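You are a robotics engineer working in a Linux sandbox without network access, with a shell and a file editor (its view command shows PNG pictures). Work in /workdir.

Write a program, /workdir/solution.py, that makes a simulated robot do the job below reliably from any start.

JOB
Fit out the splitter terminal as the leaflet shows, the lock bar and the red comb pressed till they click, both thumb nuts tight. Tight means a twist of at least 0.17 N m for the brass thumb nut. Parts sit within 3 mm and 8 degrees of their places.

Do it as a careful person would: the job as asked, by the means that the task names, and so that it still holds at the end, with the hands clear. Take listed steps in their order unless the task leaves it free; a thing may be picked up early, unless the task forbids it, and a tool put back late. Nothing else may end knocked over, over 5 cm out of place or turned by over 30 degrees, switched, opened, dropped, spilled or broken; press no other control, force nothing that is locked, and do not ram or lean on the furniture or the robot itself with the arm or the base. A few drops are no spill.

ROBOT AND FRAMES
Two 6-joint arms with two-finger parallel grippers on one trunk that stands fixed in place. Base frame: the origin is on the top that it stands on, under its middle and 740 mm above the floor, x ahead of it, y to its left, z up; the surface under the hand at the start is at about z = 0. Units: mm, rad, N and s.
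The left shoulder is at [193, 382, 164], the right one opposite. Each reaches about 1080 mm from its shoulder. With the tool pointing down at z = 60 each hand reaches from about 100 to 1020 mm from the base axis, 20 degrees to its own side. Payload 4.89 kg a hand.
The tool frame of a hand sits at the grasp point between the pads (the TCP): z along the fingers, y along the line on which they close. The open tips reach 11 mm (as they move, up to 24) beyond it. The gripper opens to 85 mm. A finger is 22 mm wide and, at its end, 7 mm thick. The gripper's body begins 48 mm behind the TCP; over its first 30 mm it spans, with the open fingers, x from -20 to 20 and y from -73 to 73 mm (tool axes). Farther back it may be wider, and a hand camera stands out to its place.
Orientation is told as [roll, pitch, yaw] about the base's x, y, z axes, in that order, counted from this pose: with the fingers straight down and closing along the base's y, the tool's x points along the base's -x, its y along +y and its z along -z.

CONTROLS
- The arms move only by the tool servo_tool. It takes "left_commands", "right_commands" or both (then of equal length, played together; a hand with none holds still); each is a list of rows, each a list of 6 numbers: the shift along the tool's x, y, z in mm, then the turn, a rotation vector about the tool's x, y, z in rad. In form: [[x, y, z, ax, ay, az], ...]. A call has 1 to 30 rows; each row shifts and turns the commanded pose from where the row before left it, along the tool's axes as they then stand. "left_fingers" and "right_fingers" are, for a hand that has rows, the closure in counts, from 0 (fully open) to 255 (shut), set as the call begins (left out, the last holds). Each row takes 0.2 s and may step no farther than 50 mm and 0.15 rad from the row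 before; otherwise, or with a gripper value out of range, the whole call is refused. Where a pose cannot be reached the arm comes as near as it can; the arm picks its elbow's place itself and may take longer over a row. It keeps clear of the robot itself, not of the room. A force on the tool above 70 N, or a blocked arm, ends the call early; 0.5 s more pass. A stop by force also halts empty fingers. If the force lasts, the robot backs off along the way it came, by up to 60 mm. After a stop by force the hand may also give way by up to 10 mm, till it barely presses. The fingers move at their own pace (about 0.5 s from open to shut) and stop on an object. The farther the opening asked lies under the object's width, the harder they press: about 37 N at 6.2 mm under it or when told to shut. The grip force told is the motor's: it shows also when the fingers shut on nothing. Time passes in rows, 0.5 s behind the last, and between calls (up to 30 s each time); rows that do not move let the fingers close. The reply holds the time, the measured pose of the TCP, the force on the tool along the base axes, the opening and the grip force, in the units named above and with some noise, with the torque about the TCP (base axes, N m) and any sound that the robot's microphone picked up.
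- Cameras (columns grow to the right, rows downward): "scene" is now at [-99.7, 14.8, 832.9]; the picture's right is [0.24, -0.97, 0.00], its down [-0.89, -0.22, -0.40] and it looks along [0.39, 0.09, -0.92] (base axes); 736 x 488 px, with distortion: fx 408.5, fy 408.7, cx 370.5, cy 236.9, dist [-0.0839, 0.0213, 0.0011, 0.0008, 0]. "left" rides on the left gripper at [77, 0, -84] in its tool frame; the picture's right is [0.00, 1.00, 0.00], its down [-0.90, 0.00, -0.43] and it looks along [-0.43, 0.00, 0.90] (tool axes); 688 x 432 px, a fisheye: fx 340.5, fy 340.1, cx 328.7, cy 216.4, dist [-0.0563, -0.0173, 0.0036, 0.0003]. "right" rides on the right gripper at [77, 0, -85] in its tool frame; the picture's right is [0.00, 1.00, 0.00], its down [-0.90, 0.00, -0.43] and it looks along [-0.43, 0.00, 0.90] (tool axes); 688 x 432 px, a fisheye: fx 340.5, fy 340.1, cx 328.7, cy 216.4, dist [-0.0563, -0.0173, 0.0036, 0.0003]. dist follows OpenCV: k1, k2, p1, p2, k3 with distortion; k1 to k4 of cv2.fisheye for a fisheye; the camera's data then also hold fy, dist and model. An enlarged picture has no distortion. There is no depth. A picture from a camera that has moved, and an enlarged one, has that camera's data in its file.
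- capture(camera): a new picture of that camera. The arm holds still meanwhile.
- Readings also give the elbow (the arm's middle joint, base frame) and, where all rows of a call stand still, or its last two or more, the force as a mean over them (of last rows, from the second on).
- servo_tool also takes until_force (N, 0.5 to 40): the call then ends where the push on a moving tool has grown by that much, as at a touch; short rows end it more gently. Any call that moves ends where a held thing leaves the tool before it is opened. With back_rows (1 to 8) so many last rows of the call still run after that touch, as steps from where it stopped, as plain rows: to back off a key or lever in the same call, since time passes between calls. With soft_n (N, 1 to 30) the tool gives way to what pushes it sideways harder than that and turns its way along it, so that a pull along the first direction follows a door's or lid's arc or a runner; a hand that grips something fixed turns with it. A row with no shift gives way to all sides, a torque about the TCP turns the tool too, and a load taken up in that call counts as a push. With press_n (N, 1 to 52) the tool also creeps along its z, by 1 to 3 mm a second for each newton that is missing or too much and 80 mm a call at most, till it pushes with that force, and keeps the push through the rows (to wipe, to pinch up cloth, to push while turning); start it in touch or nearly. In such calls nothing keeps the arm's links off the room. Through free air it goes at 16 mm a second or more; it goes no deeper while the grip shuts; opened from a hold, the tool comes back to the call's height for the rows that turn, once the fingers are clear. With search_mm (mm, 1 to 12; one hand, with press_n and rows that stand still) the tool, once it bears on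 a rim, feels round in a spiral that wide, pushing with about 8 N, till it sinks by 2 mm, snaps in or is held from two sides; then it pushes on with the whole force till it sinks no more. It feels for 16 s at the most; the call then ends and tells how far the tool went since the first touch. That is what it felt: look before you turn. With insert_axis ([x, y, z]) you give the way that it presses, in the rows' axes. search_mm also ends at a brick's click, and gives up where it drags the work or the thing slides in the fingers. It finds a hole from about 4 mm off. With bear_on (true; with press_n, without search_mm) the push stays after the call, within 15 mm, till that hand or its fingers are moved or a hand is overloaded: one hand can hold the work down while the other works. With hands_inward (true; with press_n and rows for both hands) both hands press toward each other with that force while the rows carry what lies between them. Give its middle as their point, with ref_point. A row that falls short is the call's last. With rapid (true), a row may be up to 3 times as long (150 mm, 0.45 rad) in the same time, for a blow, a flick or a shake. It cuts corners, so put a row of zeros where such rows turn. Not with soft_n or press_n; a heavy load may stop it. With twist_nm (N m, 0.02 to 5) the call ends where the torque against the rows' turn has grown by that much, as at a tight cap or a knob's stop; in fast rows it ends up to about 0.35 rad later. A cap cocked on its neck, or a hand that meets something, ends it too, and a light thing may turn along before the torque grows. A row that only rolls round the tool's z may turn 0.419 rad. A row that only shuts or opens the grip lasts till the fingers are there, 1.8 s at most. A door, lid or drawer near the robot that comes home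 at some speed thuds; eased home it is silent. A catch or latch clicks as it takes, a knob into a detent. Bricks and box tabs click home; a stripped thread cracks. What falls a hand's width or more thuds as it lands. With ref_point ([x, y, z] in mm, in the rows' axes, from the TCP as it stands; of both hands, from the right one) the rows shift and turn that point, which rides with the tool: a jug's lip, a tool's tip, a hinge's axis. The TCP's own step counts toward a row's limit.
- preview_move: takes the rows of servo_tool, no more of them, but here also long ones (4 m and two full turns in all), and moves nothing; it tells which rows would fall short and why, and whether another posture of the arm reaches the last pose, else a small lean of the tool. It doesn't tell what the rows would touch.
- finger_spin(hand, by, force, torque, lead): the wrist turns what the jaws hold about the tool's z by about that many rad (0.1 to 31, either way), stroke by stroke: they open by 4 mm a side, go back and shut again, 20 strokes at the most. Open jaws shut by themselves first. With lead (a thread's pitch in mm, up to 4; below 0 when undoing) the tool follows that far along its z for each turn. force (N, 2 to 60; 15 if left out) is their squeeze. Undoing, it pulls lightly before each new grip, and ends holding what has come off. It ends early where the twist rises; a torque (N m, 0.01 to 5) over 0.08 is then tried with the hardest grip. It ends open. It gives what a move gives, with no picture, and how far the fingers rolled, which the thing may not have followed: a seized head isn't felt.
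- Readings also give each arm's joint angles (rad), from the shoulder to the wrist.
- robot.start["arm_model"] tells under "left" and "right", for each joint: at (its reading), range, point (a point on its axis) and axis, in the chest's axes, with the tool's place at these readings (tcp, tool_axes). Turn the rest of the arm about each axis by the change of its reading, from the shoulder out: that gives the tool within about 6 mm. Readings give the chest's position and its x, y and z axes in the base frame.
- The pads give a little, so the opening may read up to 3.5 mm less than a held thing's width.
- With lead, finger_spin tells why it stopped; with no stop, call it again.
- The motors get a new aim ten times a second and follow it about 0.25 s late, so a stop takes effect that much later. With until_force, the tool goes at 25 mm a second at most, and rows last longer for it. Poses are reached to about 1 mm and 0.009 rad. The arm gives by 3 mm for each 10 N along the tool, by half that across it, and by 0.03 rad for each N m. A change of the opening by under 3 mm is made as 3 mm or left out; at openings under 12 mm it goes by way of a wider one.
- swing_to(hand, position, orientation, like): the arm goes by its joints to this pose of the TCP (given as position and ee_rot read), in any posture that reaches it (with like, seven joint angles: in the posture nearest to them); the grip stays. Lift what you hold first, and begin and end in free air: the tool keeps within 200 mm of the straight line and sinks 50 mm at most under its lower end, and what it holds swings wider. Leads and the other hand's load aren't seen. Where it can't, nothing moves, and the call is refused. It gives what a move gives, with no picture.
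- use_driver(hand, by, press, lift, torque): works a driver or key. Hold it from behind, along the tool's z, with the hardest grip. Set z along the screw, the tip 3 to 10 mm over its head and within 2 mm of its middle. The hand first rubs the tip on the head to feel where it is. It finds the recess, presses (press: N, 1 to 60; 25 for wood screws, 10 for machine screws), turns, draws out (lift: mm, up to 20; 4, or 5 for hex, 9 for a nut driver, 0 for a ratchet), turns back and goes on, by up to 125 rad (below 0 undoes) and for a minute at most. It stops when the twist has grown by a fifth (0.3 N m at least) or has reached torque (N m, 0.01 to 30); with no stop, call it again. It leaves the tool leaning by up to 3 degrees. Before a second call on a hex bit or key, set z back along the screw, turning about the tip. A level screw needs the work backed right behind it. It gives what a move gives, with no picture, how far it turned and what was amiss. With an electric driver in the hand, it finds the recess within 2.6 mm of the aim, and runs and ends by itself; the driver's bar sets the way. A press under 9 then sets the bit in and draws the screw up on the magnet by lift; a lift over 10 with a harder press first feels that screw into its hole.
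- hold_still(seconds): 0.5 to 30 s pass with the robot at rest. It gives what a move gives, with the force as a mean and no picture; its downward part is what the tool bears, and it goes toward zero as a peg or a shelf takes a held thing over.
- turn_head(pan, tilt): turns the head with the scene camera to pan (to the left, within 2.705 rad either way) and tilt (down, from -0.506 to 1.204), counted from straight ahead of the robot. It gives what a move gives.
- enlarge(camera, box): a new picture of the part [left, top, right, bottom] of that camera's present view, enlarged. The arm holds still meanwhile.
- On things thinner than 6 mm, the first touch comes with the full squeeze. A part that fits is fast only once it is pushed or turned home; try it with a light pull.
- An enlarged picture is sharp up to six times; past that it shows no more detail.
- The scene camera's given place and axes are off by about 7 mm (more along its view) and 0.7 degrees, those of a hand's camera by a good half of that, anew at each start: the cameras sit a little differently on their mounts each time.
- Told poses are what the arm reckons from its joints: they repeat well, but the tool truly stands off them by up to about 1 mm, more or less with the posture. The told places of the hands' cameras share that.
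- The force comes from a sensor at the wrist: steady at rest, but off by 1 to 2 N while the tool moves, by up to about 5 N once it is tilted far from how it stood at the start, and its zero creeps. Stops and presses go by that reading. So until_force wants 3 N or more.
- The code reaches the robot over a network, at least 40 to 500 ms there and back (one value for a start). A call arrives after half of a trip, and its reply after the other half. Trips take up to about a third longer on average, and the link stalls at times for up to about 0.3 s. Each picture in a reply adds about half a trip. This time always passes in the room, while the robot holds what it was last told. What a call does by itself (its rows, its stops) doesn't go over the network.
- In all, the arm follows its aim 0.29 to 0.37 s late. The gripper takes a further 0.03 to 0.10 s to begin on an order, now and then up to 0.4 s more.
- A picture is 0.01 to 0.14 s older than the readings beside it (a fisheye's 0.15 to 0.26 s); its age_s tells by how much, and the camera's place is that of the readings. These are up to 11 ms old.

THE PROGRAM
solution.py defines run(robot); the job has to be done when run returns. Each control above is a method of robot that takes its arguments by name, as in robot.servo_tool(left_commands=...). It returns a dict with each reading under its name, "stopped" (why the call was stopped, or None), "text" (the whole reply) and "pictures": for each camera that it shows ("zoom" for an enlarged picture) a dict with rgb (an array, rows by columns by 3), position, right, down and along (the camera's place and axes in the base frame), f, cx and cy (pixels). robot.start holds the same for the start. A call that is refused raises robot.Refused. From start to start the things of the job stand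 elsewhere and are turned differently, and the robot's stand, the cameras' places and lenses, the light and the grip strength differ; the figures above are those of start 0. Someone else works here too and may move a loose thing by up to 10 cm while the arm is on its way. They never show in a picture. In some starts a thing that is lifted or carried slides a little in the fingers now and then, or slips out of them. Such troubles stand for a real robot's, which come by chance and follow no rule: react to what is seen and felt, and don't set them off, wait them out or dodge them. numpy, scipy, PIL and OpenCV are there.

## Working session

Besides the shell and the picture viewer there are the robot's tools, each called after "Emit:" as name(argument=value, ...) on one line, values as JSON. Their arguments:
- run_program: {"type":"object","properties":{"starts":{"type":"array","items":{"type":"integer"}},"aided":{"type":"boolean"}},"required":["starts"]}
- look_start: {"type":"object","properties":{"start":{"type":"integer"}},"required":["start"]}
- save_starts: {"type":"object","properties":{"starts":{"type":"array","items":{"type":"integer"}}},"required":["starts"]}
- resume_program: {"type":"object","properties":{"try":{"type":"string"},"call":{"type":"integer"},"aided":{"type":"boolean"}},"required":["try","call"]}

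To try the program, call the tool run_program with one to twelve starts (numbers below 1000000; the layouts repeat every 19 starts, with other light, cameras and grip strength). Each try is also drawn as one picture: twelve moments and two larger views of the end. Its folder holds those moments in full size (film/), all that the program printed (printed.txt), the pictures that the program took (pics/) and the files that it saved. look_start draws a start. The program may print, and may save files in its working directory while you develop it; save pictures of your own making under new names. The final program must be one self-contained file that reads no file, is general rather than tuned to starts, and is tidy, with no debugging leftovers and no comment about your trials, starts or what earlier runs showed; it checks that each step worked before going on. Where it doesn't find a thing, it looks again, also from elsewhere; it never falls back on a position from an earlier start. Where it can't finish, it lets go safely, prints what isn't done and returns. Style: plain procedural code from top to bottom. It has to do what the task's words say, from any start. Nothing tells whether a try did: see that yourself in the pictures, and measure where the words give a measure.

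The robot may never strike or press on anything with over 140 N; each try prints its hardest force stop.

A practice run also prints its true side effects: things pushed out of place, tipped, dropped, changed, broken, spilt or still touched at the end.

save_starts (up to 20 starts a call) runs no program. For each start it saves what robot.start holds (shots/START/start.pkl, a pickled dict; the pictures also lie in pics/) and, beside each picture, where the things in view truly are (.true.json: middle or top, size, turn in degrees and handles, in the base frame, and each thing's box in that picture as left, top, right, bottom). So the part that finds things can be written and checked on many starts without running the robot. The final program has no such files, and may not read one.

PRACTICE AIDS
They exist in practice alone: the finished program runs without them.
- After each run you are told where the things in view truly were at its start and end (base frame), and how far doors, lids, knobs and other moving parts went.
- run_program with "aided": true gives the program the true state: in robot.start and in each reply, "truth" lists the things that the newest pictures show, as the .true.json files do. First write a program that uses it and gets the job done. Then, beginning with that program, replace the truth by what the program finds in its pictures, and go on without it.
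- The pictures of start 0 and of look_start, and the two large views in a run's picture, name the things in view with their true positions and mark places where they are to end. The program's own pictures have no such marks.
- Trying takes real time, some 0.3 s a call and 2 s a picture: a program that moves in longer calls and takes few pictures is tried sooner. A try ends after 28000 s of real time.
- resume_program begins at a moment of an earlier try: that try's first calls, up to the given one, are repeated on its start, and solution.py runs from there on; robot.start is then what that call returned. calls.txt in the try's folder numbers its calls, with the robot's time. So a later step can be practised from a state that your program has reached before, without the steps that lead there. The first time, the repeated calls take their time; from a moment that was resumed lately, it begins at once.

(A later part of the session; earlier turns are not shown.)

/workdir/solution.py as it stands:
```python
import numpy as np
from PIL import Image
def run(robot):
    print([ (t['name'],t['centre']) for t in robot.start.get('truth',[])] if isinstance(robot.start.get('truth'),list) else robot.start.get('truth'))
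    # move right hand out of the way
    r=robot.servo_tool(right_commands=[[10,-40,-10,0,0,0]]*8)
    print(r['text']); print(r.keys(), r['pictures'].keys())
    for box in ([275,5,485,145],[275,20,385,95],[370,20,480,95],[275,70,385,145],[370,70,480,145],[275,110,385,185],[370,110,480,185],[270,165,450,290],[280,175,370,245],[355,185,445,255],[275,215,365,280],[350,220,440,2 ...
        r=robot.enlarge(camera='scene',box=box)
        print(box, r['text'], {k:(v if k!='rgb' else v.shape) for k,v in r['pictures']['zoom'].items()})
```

View /workdir/v/a.png

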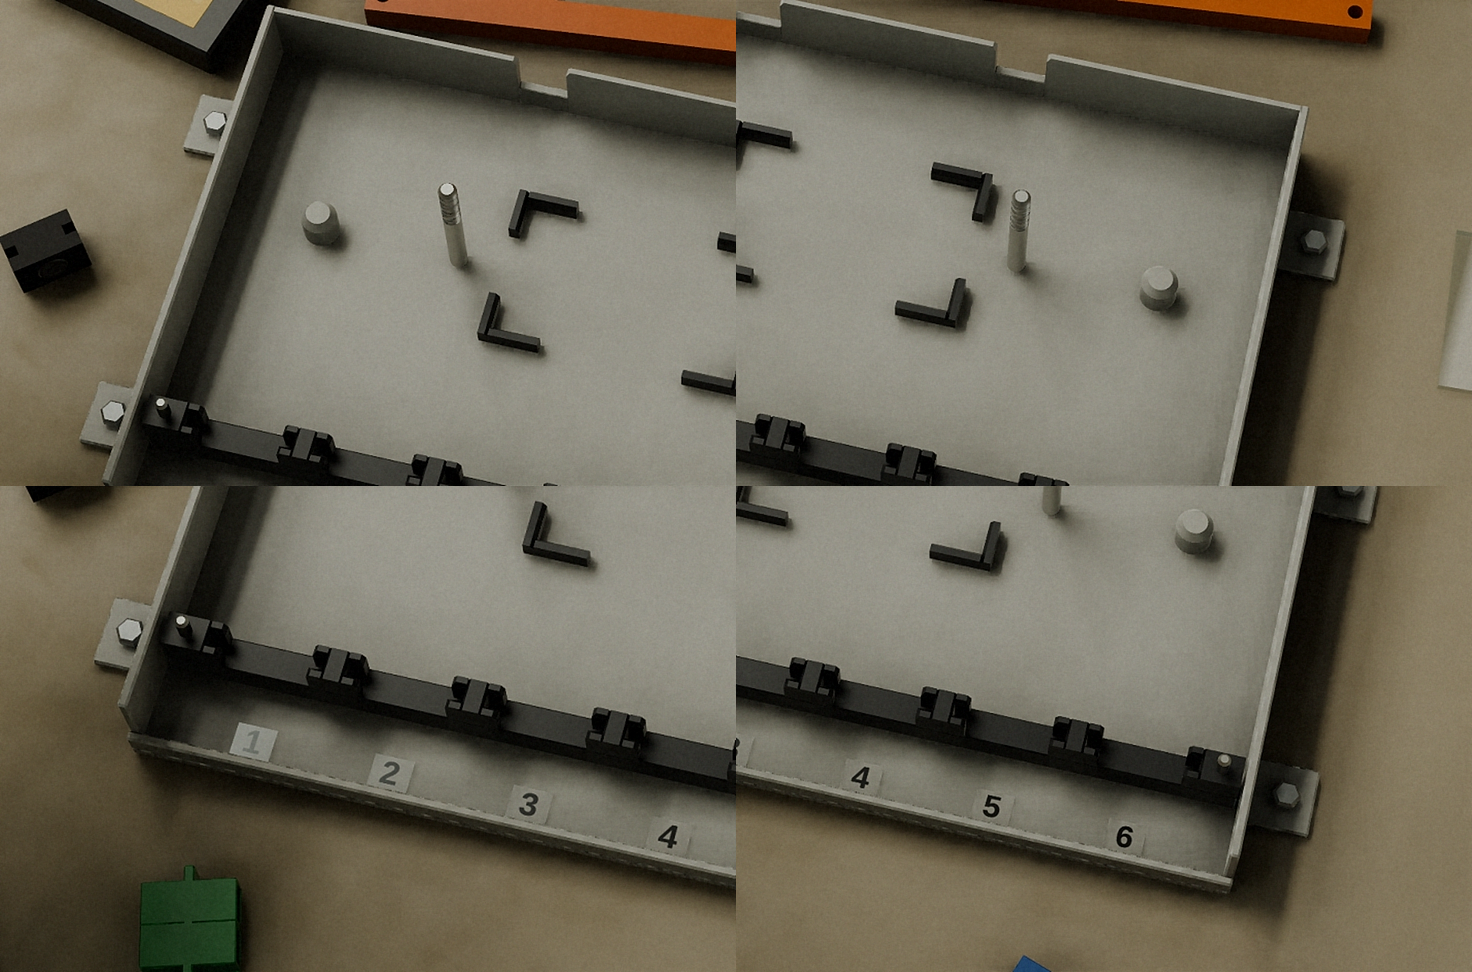

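View /workdir/v/b.png

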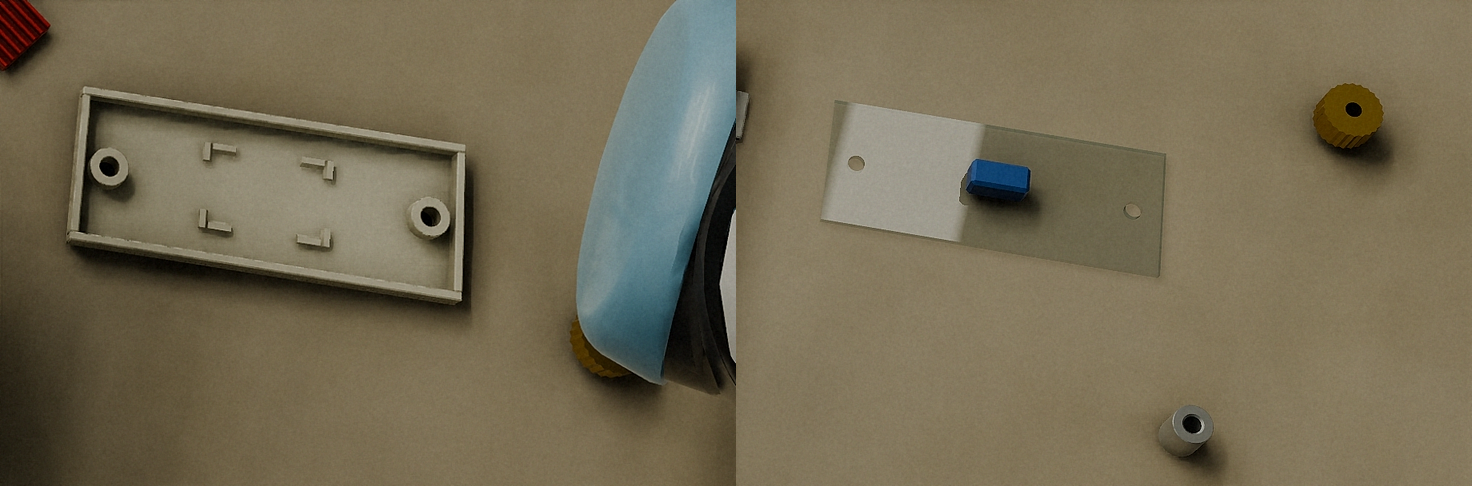

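View /workdir/v/c.png

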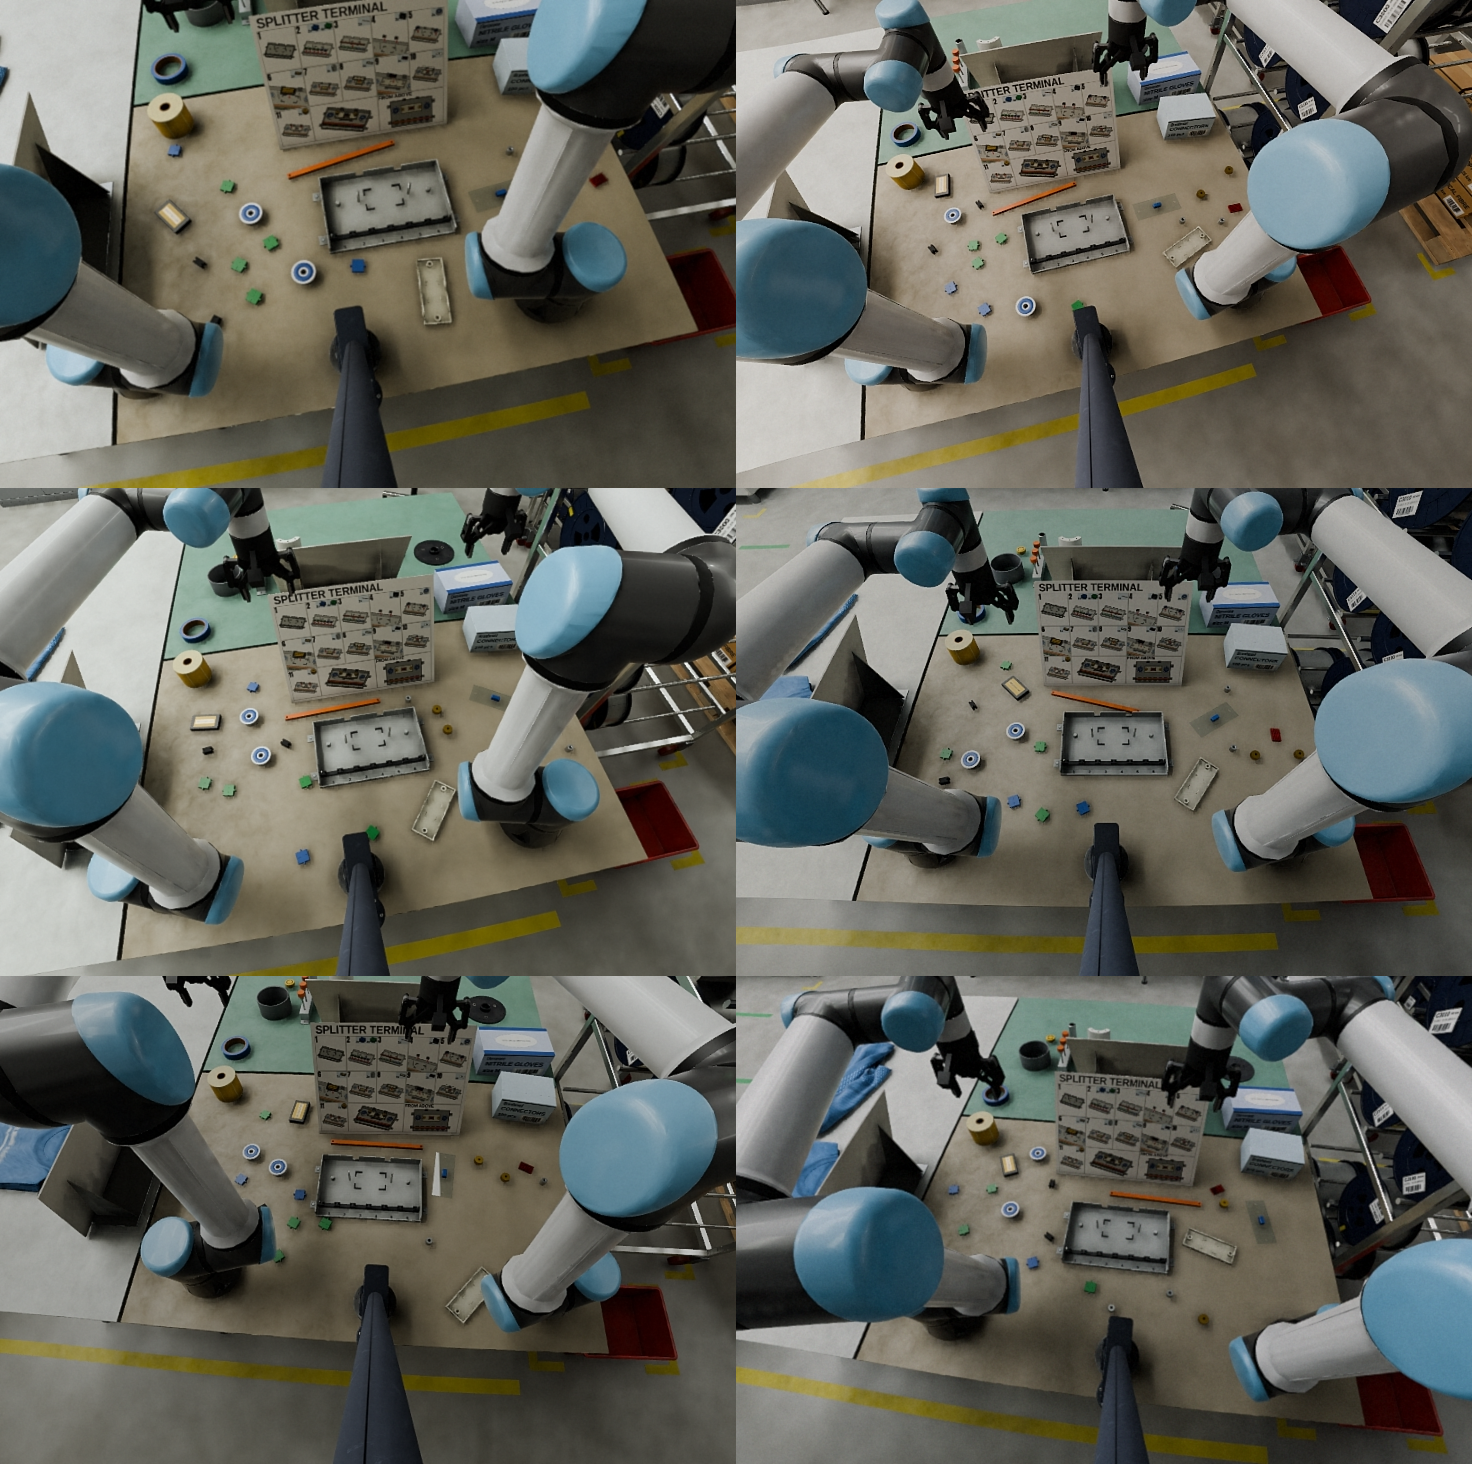

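View /workdir/v/d.png

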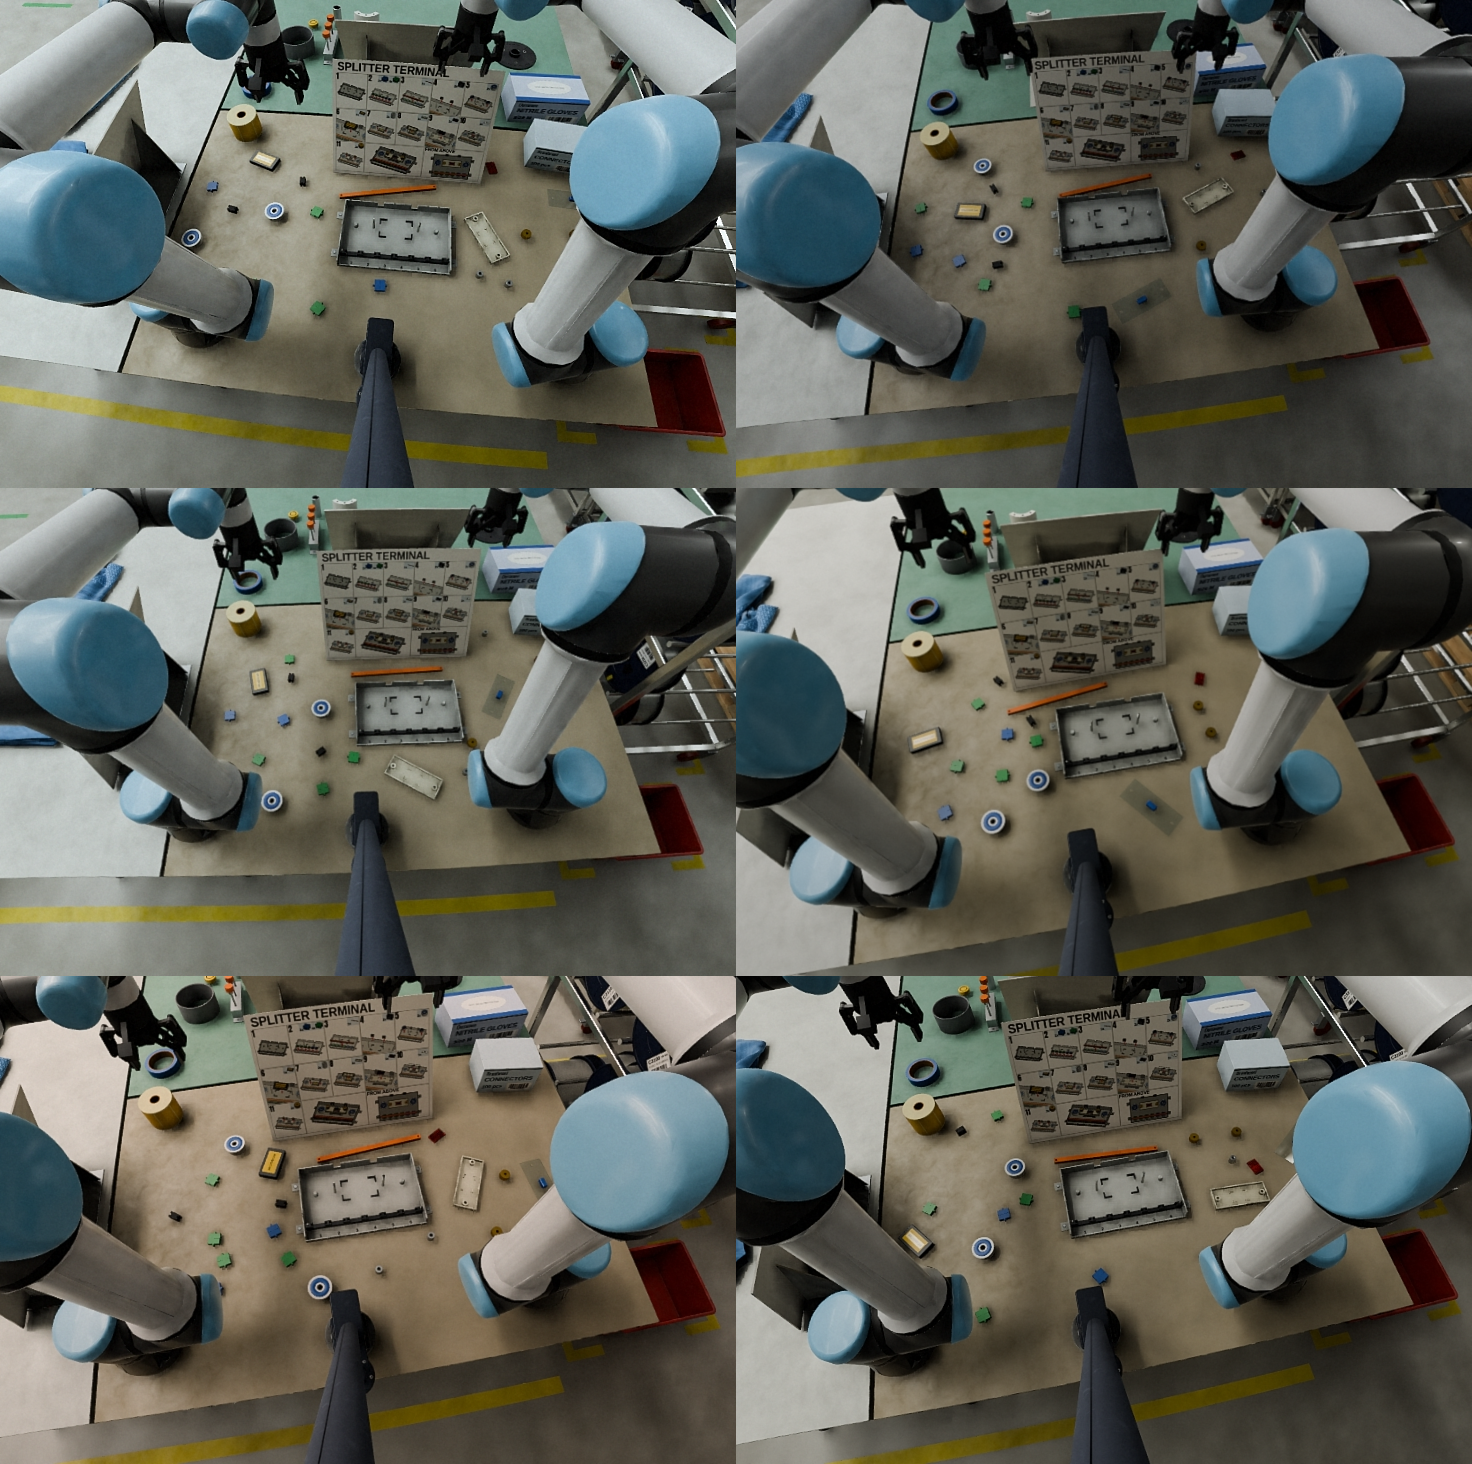

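View /workdir/v/e.png

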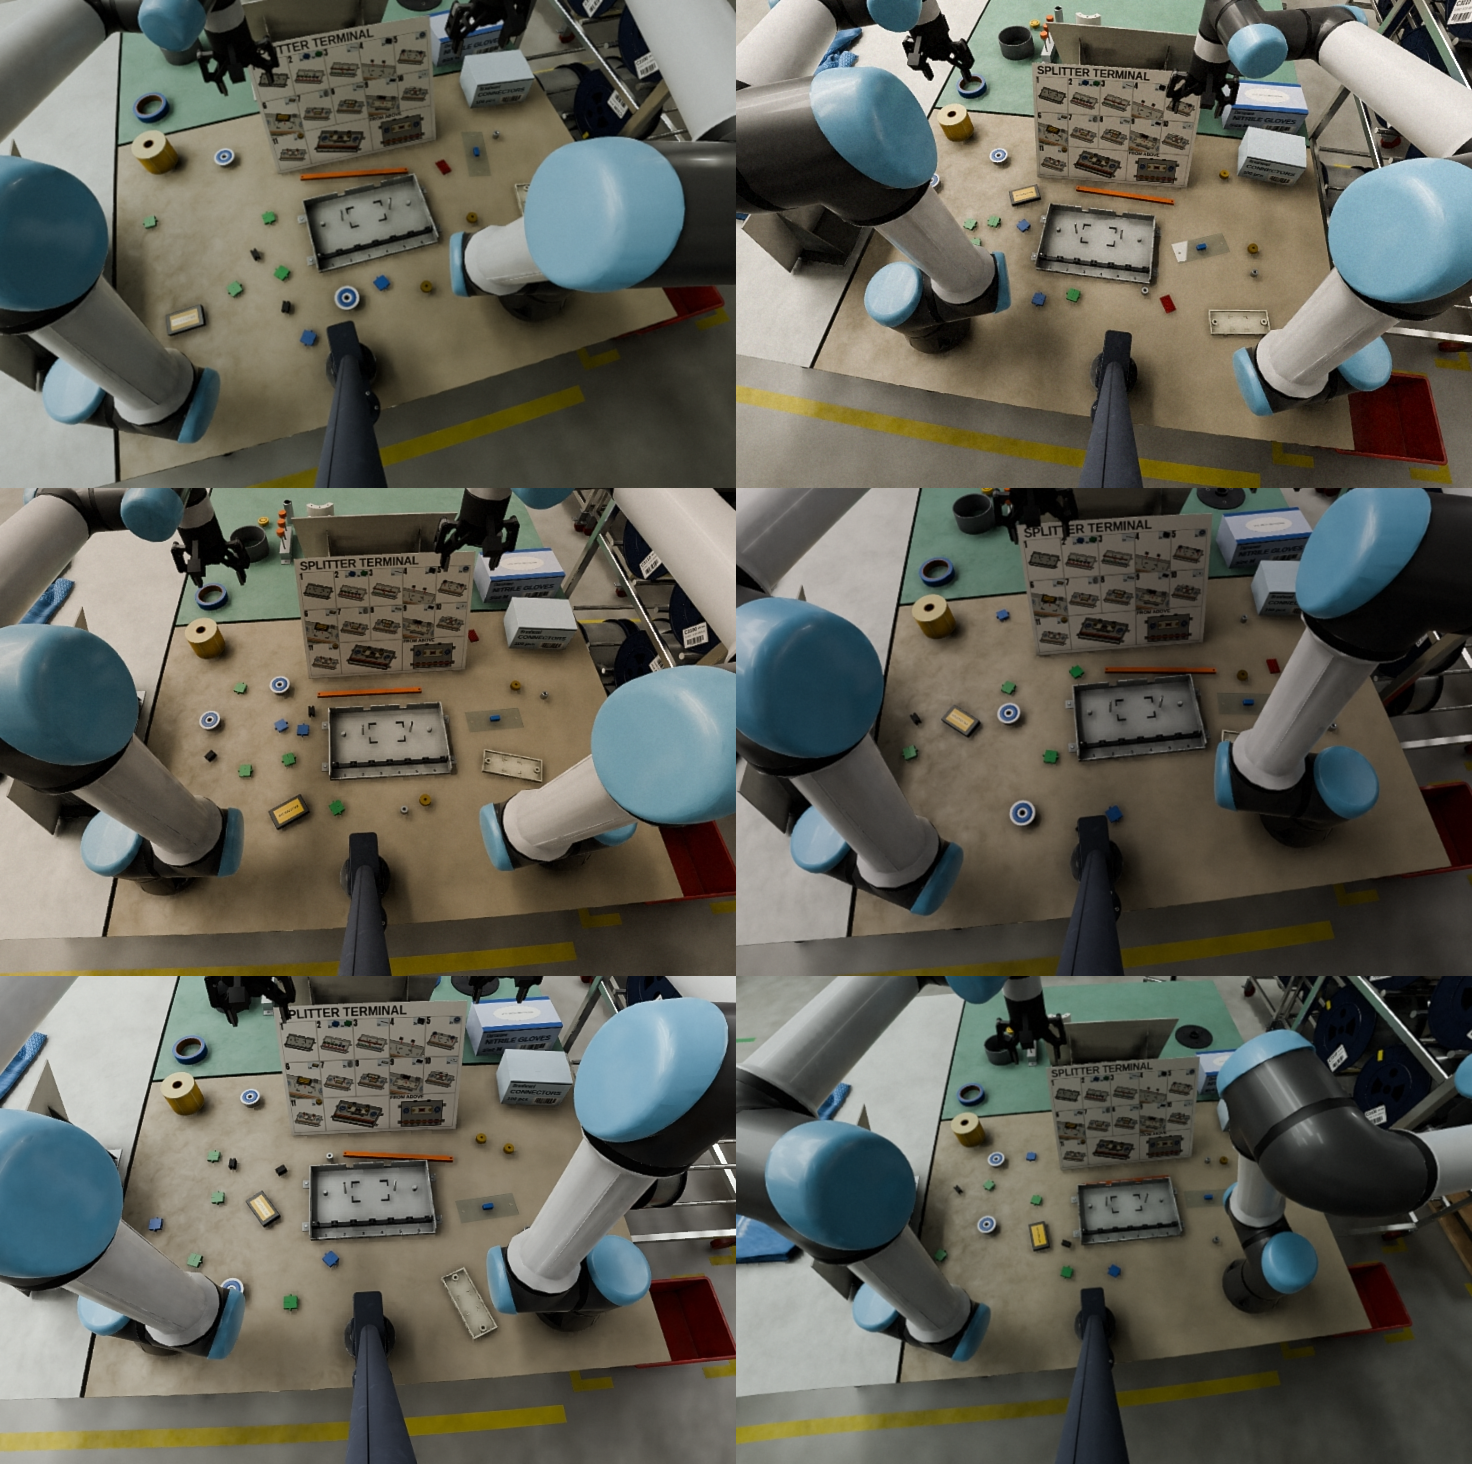

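```bash
cd /workdir; cat > tools/truth.py <<'E'
import json
def truth(s):
    T={}
    for c in ['scene','left','right']:
        for t in json.load(open(f'/workdir/shots/{s}/pics/000_{c}.true.json'))['things']:
            T[(t['name'],tuple(t['centre']))]=t
    return [T[k] for k in sorted(T)]
E
python3 - <<'E'
import sys; sys.path.insert(0,'tools')
from truth import truth
import numpy as np, cv2, pickle
im=np.full((900,1500,3),255,np.uint8)
P=lambda x,y:(int(750-y),int(750-x))
col={'black':(0,0,0),'blue':(255,0,0),'cable':(100,100,100),'clear':(255,200,0),'cream':(0,200,200),'green':(0,160,0),'orang':(0,120,255),'routi':(255,0,255),'tray ':(0,0,255),'blue ':(255,0,0)}
for s in range(19):
    st=pickle.load(open(f'shots/{s}/start.pkl','rb'))
    print(s,st['left_position'],st['right_position'],np.round(st['left_ee_rot'],2),np.round(st['right_ee_rot'],2),st['left_joint angles'],st['right_joint angles'],st['head pan, tilt'],st['pictures']['scene']['position'],st['pictures']['scene']['f'],st['pictures']['left']['f'],st['arm_model']['left']['point'][0],st['arm_model']['right']['point'][0])
    for t in truth(s):
        x,y,_=t['centre']; a=np.radians(t['yaw']); l,w,_=t['size']
        c=[P(x+i*l/2*np.cos(a)-j*w/2*np.sin(a),y+i*l/2*np.sin(a)+j*w/2*np.cos(a)) for i,j in((1,1),(1,-1),(-1,-1),(-1,1))]
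        cv2.polylines(im,[np.array(c)],True,col[t['name'][:5]],1)
        dl=np.hypot(x-60,y-420);dr=np.hypot(x-60,y+420);dm=np.hypot(x,y)
        if min(dl,dr)<200 or dm<130 or t['tilt']: print('     near',t['name'],t['centre'],round(dl),round(dr),round(dm),t['tilt'])
for y in(420,-420):
    for r in (75,200,850): cv2.circle(im,P(60,y),r,(0,0,0),1)
cv2.circle(im,P(0,0),55,(0,0,0),1)
for x in range(-100,700,100): cv2.putText(im,str(x),P(x,745),0,.4,(0,0,0))
for y in range(-700,800,100): cv2.putText(im,str(y),P(-140,y),0,.4,(0,0,0))
cv2.imwrite('v/a.png',im)
E
```

```text
0 [300.5, 773.2, 326.3] [475.6, -0.2, 290.3] [0. 0. 0.] [ 0.  0. -0.] [-1.293, -0.204, 0.0, 1.806, 1.602, 1.571, -1.293] [0.56, 0.204, 0.0, 1.491, 1.695, 1.567, 0.564] [0.239, 1.161] [-99.7  14.8 832.9] 408.5 340.5 [60.0, 420.0, 0.0] [60.0, -420.0, 0.0]
     near blue duplex adapter [118.0, 39.0, 5.0] 385 463 124 0
     near green duplex adapter [121.0, 235.0, 5.0] 195 658 264 0
     near green duplex adapter [169.0, 364.0, 5.0] 123 792 401 0
     near green duplex adapter [204.0, 509.0, 5.0] 169 940 548 0
1 [536.9, 162.6, 366.2] [657.9, -387.5, 296.8] [ 0.  0. -0.] [-0.  0.  0.] [0.244, 0.079, 0.0, 1.44, 1.518, 1.571, 0.244] [-0.169, 0.223, 0.0, 1.45, 1.674, 1.573, -0.169] [-0.187, 1.164] [-99.3 -11.4 832.7] 412.0 340.5 [60.0, 420.0, 0.0] [60.0, -420.0, 0.0]
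     near cable grommet [114.0, 274.0, 8.0] 156 696 297 0
2 [528.7, 188.5, 259.2] [520.8, -208.6, 334.2] [0. 0. 0.] [ 0.  0. -0.] [0.201, 0.054, 0.0, 1.74, 1.794, 1.573, 0.199] [0.162, -0.007, 0.0, 1.611, 1.604, 1.569, 0.164] [-0.237, 1.145] [-98.5 -14.9 833.9] 318.6 340.5 [60.0, 420.0, 0.0] [60.0, -420.0, 0.0]
     near blue duplex adapter [153.0, 258.0, 5.0] 187 684 300 0
     near blue duplex adapter [234.0, 344.0, 5.0] 190 784 416 0
     near cream splice cassette [191.0, -324.0, 6.0] 755 162 376 0
     near green duplex adapter [101.0, 15.0, 5.0] 407 437 102 0
     near tray spacer [243.0, -451.0, 9.0] 890 186 512 0
3 [551.2, 104.9, 337.1] [635.5, -421.8, 320.9] [0. 0. 0.] [0. 0. 0.] [0.339, 0.18, 0.0, 1.4, 1.58, 1.571, 0.339] [-0.237, 0.162, 0.0, 1.463, 1.623, 1.571, -0.237] [-0.175, 1.066] [-91.8 -12.  839.1] 350.0 340.5 [60.0, 420.0, 0.0] [60.0, -420.0, 0.0]
     near green duplex adapter [90.0, -39.0, 5.0] 460 382 98 0
4 [493.3, 267.5, 290.3] [528.7, -188.6, 324.5] [0. 0. 0.] [ 0. -0.  0.] [0.042, -0.115, 0.0, 1.824, 1.709, 1.571, 0.042] [0.201, 0.031, 0.0, 1.597, 1.63, 1.571, 0.201] [-0.003, 1.052] [-8.970e+01 -3.000e-01  8.401e+02] 333.0 340.5 [60.0, 420.0, 0.0] [60.0, -420.0, 0.0]
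     near cable grommet [202.0, 426.0, 8.0] 142 858 471 0
5 [635.4, 443.3, 323.4] [553.3, -91.6, 305.1] [-0.  0.  0.] [ 0. -0. -0.] [-0.276, 0.162, 0.0, 1.454, 1.614, 1.569, -0.276] [0.36, 0.206, 0.0, 1.45, 1.658, 1.569, 0.361] [0.065, 1.176] [-99.4   4.  831.9] 333.2 340.5 [60.0, 420.0, 0.0] [60.0, -420.0, 0.0]
     near cable grommet [236.0, 418.0, 8.0] 176 856 480 0
     near cream splice cassette [37.0, -239.0, 6.0] 659 182 242 0
     near green duplex adapter [105.0, 255.0, 5.0] 171 676 276 0
6 [470.3, 371.6, 340.8] [463.4, -105.9, 362.7] [0. 0. 0.] [ 0. -0.  0.] [-0.213, -0.239, 0.0, 1.796, 1.555, 1.571, -0.211] [0.396, 0.003, 0.0, 1.527, 1.532, 1.571, 0.396] [0.115, 1.061] [-90.7   8.  839.5] 334.6 340.5 [60.0, 420.0, 0.0] [60.0, -420.0, 0.0]
     near green duplex adapter [108.0, 285.0, 5.0] 143 707 305 0
     near tray spacer [113.0, 25.0, 9.0] 399 448 116 0
7 [494.2, 265.2, 278.9] [610.2, -138.1, 291.9] [ 0.  0. -0.] [ 0.  0. -0.] [0.047, -0.108, 0.0, 1.847, 1.74, 1.571, 0.045] [0.255, 0.271, 0.0, 1.4, 1.67, 1.571, 0.257] [0.098, 1.11] [-94.3   6.6 836.2] 352.6 340.5 [60.0, 420.0, 0.0] [60.0, -420.0, 0.0]Traceback (most recent call last):
  File "<stdin>", line 13, in <module>
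KeyError: 'brass'
```

View /workdir/v/a.png

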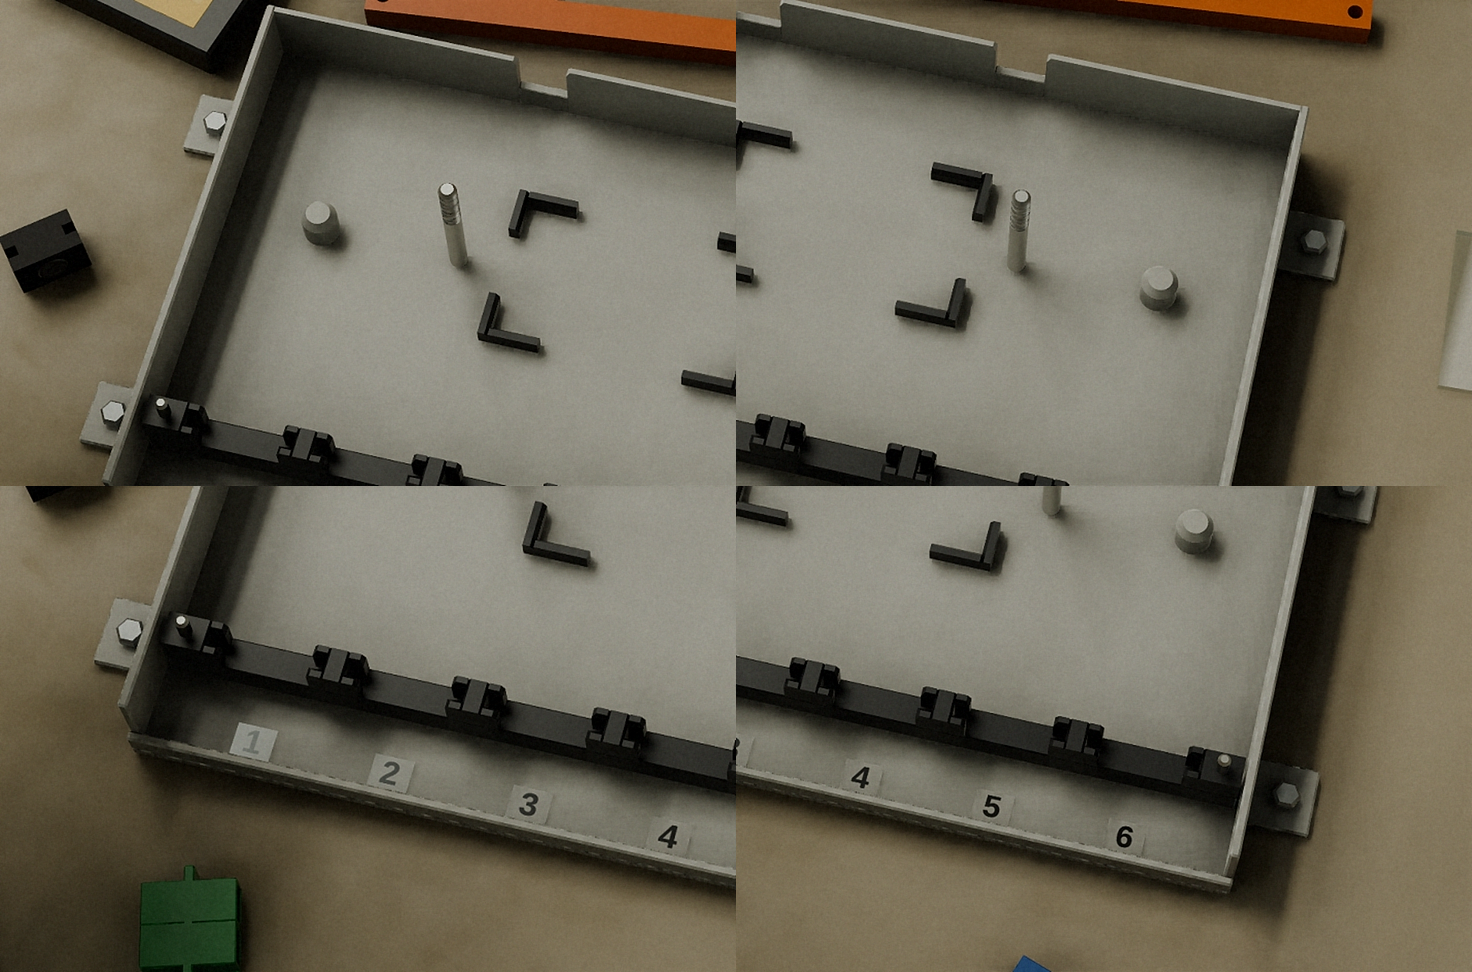

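```bash
cd /workdir; python3 - <<'E'
import sys; sys.path.insert(0,'tools')
from truth import truth
import numpy as np, cv2, pickle
im=np.full((900,1500,3),255,np.uint8)
P=lambda x,y:(int(750-y),int(750-x))
col={'black':(0,0,0),'blue':(255,0,0),'cable':(100,100,100),'clear':(255,200,0),'cream':(0,200,200),'green':(0,160,0),'orang':(0,120,255),'routi':(255,0,255),'tray ':(0,0,255),'blue ':(255,0,0)}
for s in range(19):
    st=pickle.load(open(f'shots/{s}/start.pkl','rb'))
    if s>7: print(s,st['left_position'],st['right_position'],st['head pan, tilt'],st['pictures']['scene']['f'],st['pictures']['left']['f'])
    for t in truth(s):
        x,y,_=t['centre']; a=np.radians(t['yaw']); l,w,_=t['size']
        c=[P(x+i*l/2*np.cos(a)-j*w/2*np.sin(a),y+i*l/2*np.sin(a)+j*w/2*np.cos(a)) for i,j in((1,1),(1,-1),(-1,-1),(-1,1))]
        if t['name'][:5] not in col: print(s,t)
        cv2.polylines(im,[np.array(c)],True,col.get(t['name'][:5],(0,80,120)),1)
        dl=np.hypot(x-60,y-420);dr=np.hypot(x-60,y+420);dm=np.hypot(x,y)
        if s>6 and (min(dl,dr)<190 or dm<120 or t['tilt']): print('     near',t['name'],t['centre'],round(dl),round(dr),round(dm),t['tilt'])
for y in(420,-420):
    for r in (75,200,850): cv2.circle(im,P(60,y),r,(0,0,0),1)
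cv2.circle(im,P(0,0),55,(0,0,0),1)
for x in range(-100,700,100): cv2.putText(im,str(x),P(x,745),0,.4,(0,0,0))
for y in range(-700,800,100): cv2.putText(im,str(y),P(-140,y),0,.4,(0,0,0))
cv2.imwrite('v/a.png',im)
E
```

```text
7 {'name': 'brass thumb nut', 'centre': [350.0, -362.0, 9.0], 'size': [25.0, 25.0, 18.0], 'yaw': 160.0, 'tilt': 0, 'foot_top_z': [0.0, 18.0], 'box': [135, -52, 168, -24]}
     near green duplex adapter [148.0, 318.0, 5.0] 135 743 351 0
     near tray spacer [209.0, -305.0, 9.0] 740 188 370 0
8 [545.6, 131.3, 326.7] [586.8, -316.3, 263.2] [-0.127, 1.14] 345.8 340.5
     near green duplex adapter [92.0, 49.0, 5.0] 372 470 104 0
9 [567.7, 249.0, 265.3] [675.8, -342.5, 261.0] [-0.033, 1.143] 336.7 340.5
     near tray spacer [136.0, -257.0, 9.0] 681 180 291 0
10 [596.7, 188.8, 344.9] [625.6, -334.1, 280.0] [-0.173, 1.066] 375.2 340.5
     near blue duplex adapter [186.0, 297.0, 5.0] 176 728 350 0
     near tray spacer [181.0, -322.0, 9.0] 752 156 369 0
     near tray spacer [244.0, -434.0, 9.0] 874 185 498 0
11 [563.9, 306.4, 258.5] [522.2, -204.4, 354.5] [-0.161, 1.159] 390.9 340.5
     near blue duplex adapter [142.0, 277.0, 5.0] 165 702 311 0
     near routing drum [109.0, 50.0, 10.0] 373 473 120 0
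12 [626.3, 309.8, 291.5] [520.4, -210.3, 352.0] [-0.194, 1.147] 376.8 340.5
     near cable grommet [137.0, 321.0, 8.0] 125 745 349 0
     near green duplex adapter [81.0, 237.0, 5.0] 184 657 250 0
     near tray spacer [119.0, -270.0, 9.0] 693 161 295 0
13 [556.9, 66.6, 257.8] [456.1, -380.9, 331.6] [-0.269, 1.134] 399.1 340.5
     near black splitter block [189.0, 323.0, 7.0] 161 754 374 0
     near blue duplex adapter [85.0, 72.0, 5.0] 349 493 111 0
14 [560.8, 464.1, 279.0] [549.0, -113.8, 256.6] [0.131, 1.093] 368.4 340.5
14 {'name': 'brass thumb nut', 'centre': [573.0, -245.0, 9.0], 'size': [25.0, 25.0, 18.0], 'yaw': -180.0, 'tilt': 0, 'foot_top_z': [0.0, 18.0], 'box': [196, 152, 222, 178]}
     near cable grommet [204.0, 409.0, 8.0] 144 841 457 0
     near cream splice cassette [153.0, -276.0, 6.0] 702 171 316 0
15 [583.0, 277.9, 281.6] [511.5, -230.4, 353.8] [-0.063, 1.091] 385.9 340.5
     near cream splice cassette [229.0, -360.0, 6.0] 798 179 427 0
16 [559.3, 47.9, 317.6] [637.1, -428.2, 338.7] [-0.101, 1.115] 407.6 340.5
     near blue duplex adapter [97.0, -44.0, 5.0] 465 378 107 0
16 {'name': 'brass thumb nut', 'centre': [395.0, -389.0, 9.0], 'size': [25.0, 25.0, 18.0], 'yaw': 92.0, 'tilt': 0, 'foot_top_z': [0.0, 18.0], 'box': [350, -62, 374, -43]}
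     near cream splice cassette [214.0, -368.0, 6.0] 803 163 426 0
17 [534.1, 172.1, 338.5] [625.8, -304.9, 294.5] [-0.063, 1.143] 394.0 340.5
     near green duplex adapter [187.0, 379.0, 5.0] 133 809 423 0
     near routing drum [112.0, 286.0, 10.0] 144 708 307 0
     near tray spacer [213.0, -368.0, 9.0] 803 162 425 0
18 [555.2, 81.9, 350.6] [232.7, -742.4, 310.5] [-0.11, 1.114] 320.1 340.5
     near green duplex adapter [226.0, 411.0, 5.0] 166 847 469 0
     near tray spacer [194.0, -357.0, 9.0] 788 148 406 0
```

View /workdir/v/a.png

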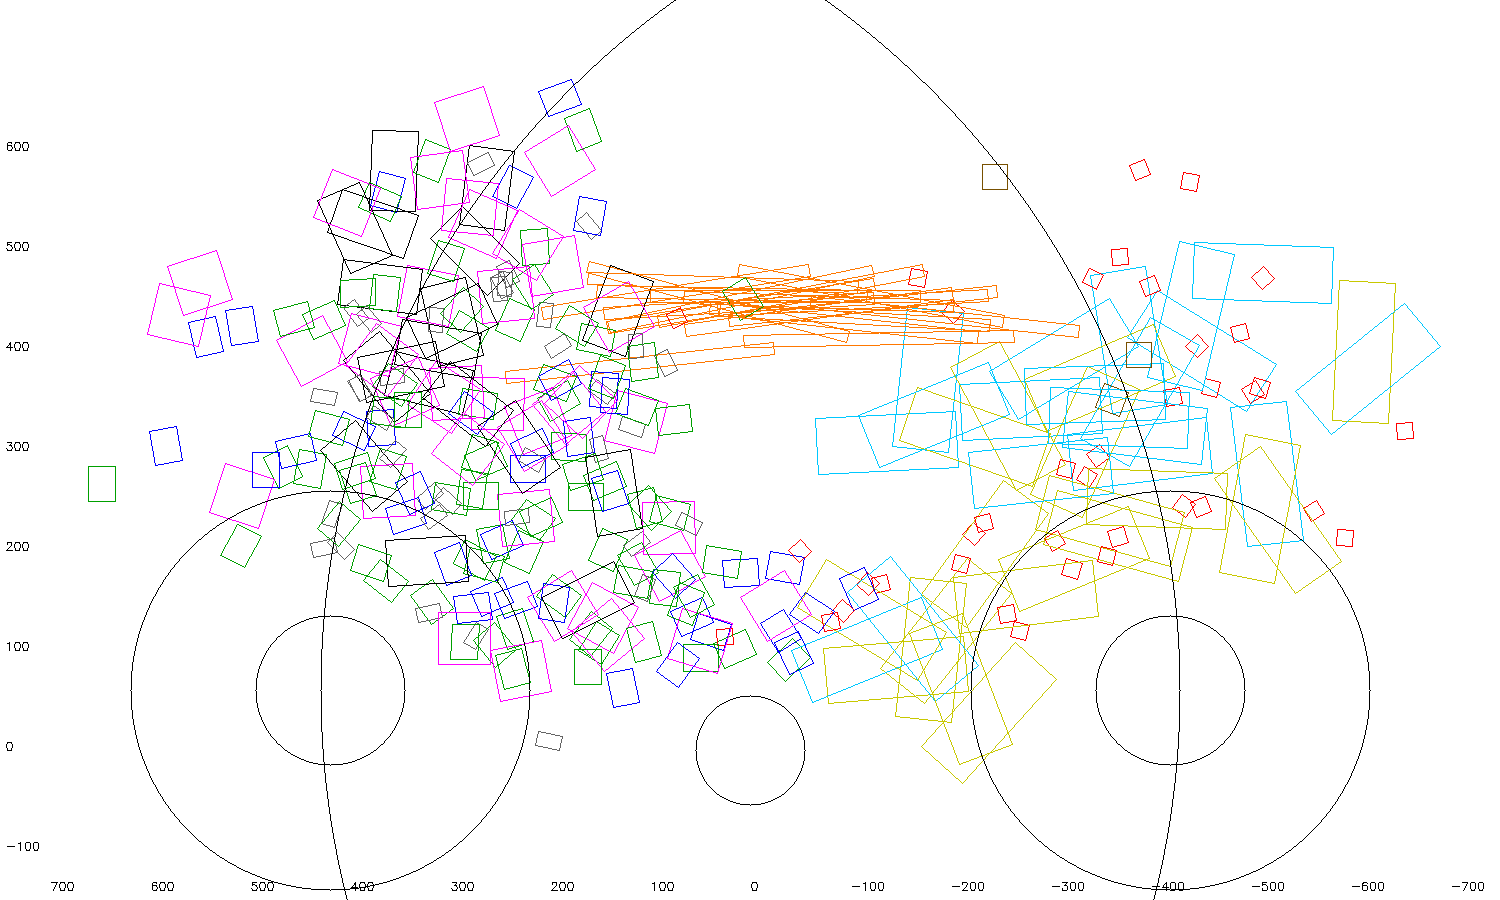

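```bash
cd /workdir; mkdir -p src; cat > tools/geo.py <<'E'
import numpy as np, cv2, json
from scipy.spatial.transform import Rotation as Rot
DOWN=np.diag([-1.,1.,-1.])
def pose(p,R=np.eye(3)):
    T=np.eye(4);T[:3,:3]=R;T[:3,3]=p;return T
def rotz(a): return Rot.from_rotvec([0,0,a]).as_matrix()
def rv(v): return Rot.from_rotvec(v).as_matrix()
def inv(T): return pose(-T[:3,:3].T@T[:3,3],T[:3,:3].T)
def app(T,P): return np.asarray(P)@T[:3,:3].T+T[:3,3]
def tool(r,h): return pose(r[h+'_position'],Rot.from_euler('xyz',r[h+'_ee_rot']).as_matrix()@DOWN)
def campose(p):
    R=np.array([p['right'],p['down'],p['along']],float).T
    u,_,vt=np.linalg.svd(R); return pose(p['position'],u@vt)
def projc(p,C):
    C=np.asarray(C,float); z=np.maximum(C[...,2],1e-6); x=C[...,0]/z; y=C[...,1]/z
    m=p.get('model')
    if m=='fisheye':
        r=np.hypot(C[...,0],C[...,1])+1e-9; t=np.arctan2(r,C[...,2]); k=p['dist']; t2=t*t
        s=t*(1+t2*(k[0]+t2*(k[1]+t2*(k[2]+t2*k[3]))))/r; x=C[...,0]*s;y=C[...,1]*s
    elif m=='radial':
        k1,k2,p1,p2,k3=p['dist']; r2=x*x+y*y; s=1+r2*(k1+r2*(k2+r2*k3))
        x,y=x*s+2*p1*x*y+p2*(r2+2*x*x), y*s+p1*(r2+2*y*y)+2*p2*x*y
    return np.stack([p['f']*x+p['cx'],p.get('fy',p['f'])*y+p['cy']],-1)
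def proj(p,P,T=None): return projc(p,app(inv(campose(p) if T is None else T),P))
def raysc(p,uv):
    uv=np.asarray(uv,float).reshape(-1,1,2); K=np.array([[p['f'],0,p['cx']],[0,p.get('fy',p['f']),p['cy']],[0,0,1]])
    m=p.get('model')
    if m=='fisheye': n=cv2.fisheye.undistortPoints(uv,K,np.array(p['dist'],float))
    else: n=cv2.undistortPoints(uv,K,np.array(p['dist'],float) if m else None)
    return np.c_[n.reshape(-1,2),np.ones(len(n))]
def back(p,uv,z=0,T=None):
    T=campose(p) if T is None else T
    d=raysc(p,uv)@T[:3,:3].T; return T[:3,3]+d*((z-T[2,3])/d[:,2])[:,None]
def load(f):
    f=f.replace('.png','').replace('.json','')
    p=json.load(open(f+'.json')); p['rgb']=cv2.imread(f+'.png')[...,::-1].copy(); return p
E
python3 - <<'E'
import sys; sys.path.insert(0,'tools')
from geo import *
np.set_printoptions(precision=1,suppress=True)
p=load('runs/002_start0/pics/009_zoom')
print('bolts',back(p,[[147,108],[89,271],[642,212],[606,386]],5))
print('pegs',back(p,[[205,160],[555,235]],14))
print('stud foot',back(p,[[283,184],[475,226]],3))
print('back top',back(p,[[177,43],[637,139]],30))
p=load('runs/002_start0/pics/007_zoom'); print('leaflet foot',back(p,[[84,224]],0))
p=load('runs/002_start0/pics/008_zoom'); print('leaflet foot',back(p,[[553,386]],0))
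p=load('runs/002_start0/pics/002_zoom')
for z in(200,250,300): print('leaflet top',back(p,[[33,27],[727,110]],z).ravel())
p=load('runs/002_start0/pics/014_zoom'); print('comb',back(p,[[465,210]],5))
p=load('runs/002_start0/pics/016_zoom'); print('nut',back(p,[[617,110]],18))
p=load('runs/002_start0/pics/015_zoom'); print('nut',back(p,[[610,345]],9))
E
```

```text
bolts [[321.6 279.7   5. ]
 [211.5 279.8   5. ]
 [323.7 -21.3   5. ]
 [213.2 -21.3   5. ]]
pegs [[291.8 233.4  14. ]
 [292.9  24.8  14. ]]
stud foot [[292.6 187.2   3. ]
 [292.8  71.3   3. ]]
back top [[355.2 267.7  30. ]
 [356.4  -9.   30. ]]
leaflet foot [[445.1 366.1   0. ]]
leaflet foot [[471.6 -53.9   0. ]]
leaflet top [668.  414.  200.  701.1 -53.9 200. ]
leaflet top [607.3 382.4 250.  637.8 -48.5 250. ]
leaflet top [546.6 350.9 300.  574.6 -43.  300. ]
comb [[132.5 -35.6   5. ]]
nut [[ 377.3 -274.7   18. ]]
nut [[  64.4 -271.     9. ]]
```

```bash
cd /workdir; cat > tools/mv.py <<'E'
def rows_to(A,B,step=45,turn=0.14):
    w=Rot.from_matrix(A[:3,:3].T@B[:3,:3]).as_rotvec()
    n=max(1,int(np.ceil(max(np.linalg.norm(B[:3,3]-A[:3,3])/step,np.linalg.norm(w)/turn))))
    out=[];R=A[:3,:3]
    for i in range(n):
        out.append([*map(float,R.T@(B[:3,3]-A[:3,3])/n),*map(float,w/n)]); R=R@rv(w/n)
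    return out
def down(x,y,z,yaw=0,pitch=0,roll=0): return pose([x,y,z],rotz(np.radians(yaw))@rv([np.radians(roll),0,0])@rv([0,np.radians(pitch),0])@DOWN)
class S: pass
def init(robot):
    S.robot=robot;S.r=robot.start;S.cmd={h:tool(S.r,h) for h in('left','right')}
    np.set_printoptions(precision=2,suppress=True,linewidth=160)
def go(h,B,fingers=None,tail=0,quiet=False,step=45,**k):
    rows=rows_to(S.cmd[h],B,step)+[[0]*6]*tail
    if fingers is not None: k[h+'_fingers']=fingers
    for i in range(0,len(rows),30):
        S.r=S.robot.servo_tool(**{h+'_commands':rows[i:i+30]},**k)
    S.cmd[h]=B
    if not quiet: rep(h)
def rep(h):
    T=tool(S.r,h);B=S.cmd[h]
    print(h,S.r['time_s'],B[:3,3],'err',T[:3,3]-B[:3,3],1000*Rot.from_matrix(T[:3,:3]@B[:3,:3].T).as_rotvec(),'F',S.r[h+'_force'],S.r[h+'_gripper_width'],S.r['stopped'])
E
cat > exp.py <<'E'
import pickle
def run(robot):
    init(robot)
    go('left',down(420,560,340))
    go('right',down(400,-50,290))
    go('right',down(300,100,150))
    for i in range(3):
        S.r=robot.hold_still(seconds=0.5); rep('right')
    print(S.r['text'])
    for d in (0.2,0.4,0.6,0.8,1.0,1.5,2,1.5,1,.8,.6,.4,.2,0):
        go('right',down(300+d,100+d,150))
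    for d in (0.2,0.4,0.6,1.0,.6,.4,.2,0):
        go('right',down(300,100,150,d))
    for i in range(3): go('right',down(300,100,150))
    for x,y,z,yaw in [(290,130,170,0),(260,200,70,0),(260,60,70,0),(330,200,70,0),(330,60,70,0),(270,160,120,80),(270,130,120,160),(270,130,120,80),(270,130,120,0),(270,100,120,-80),(270,130,120,-160)]:
        go('right',down(x,y,z,yaw),tail=1)
        r=robot.capture(camera='right')
        for box in ([20,0,364,216],[324,0,668,216],[170,110,514,326]):
            r=robot.enlarge(camera='right',box=box)
    print(r['text'],r.keys())
E
cat tools/geo.py tools/mv.py exp.py > solution.py
```

```text
(no output)
```

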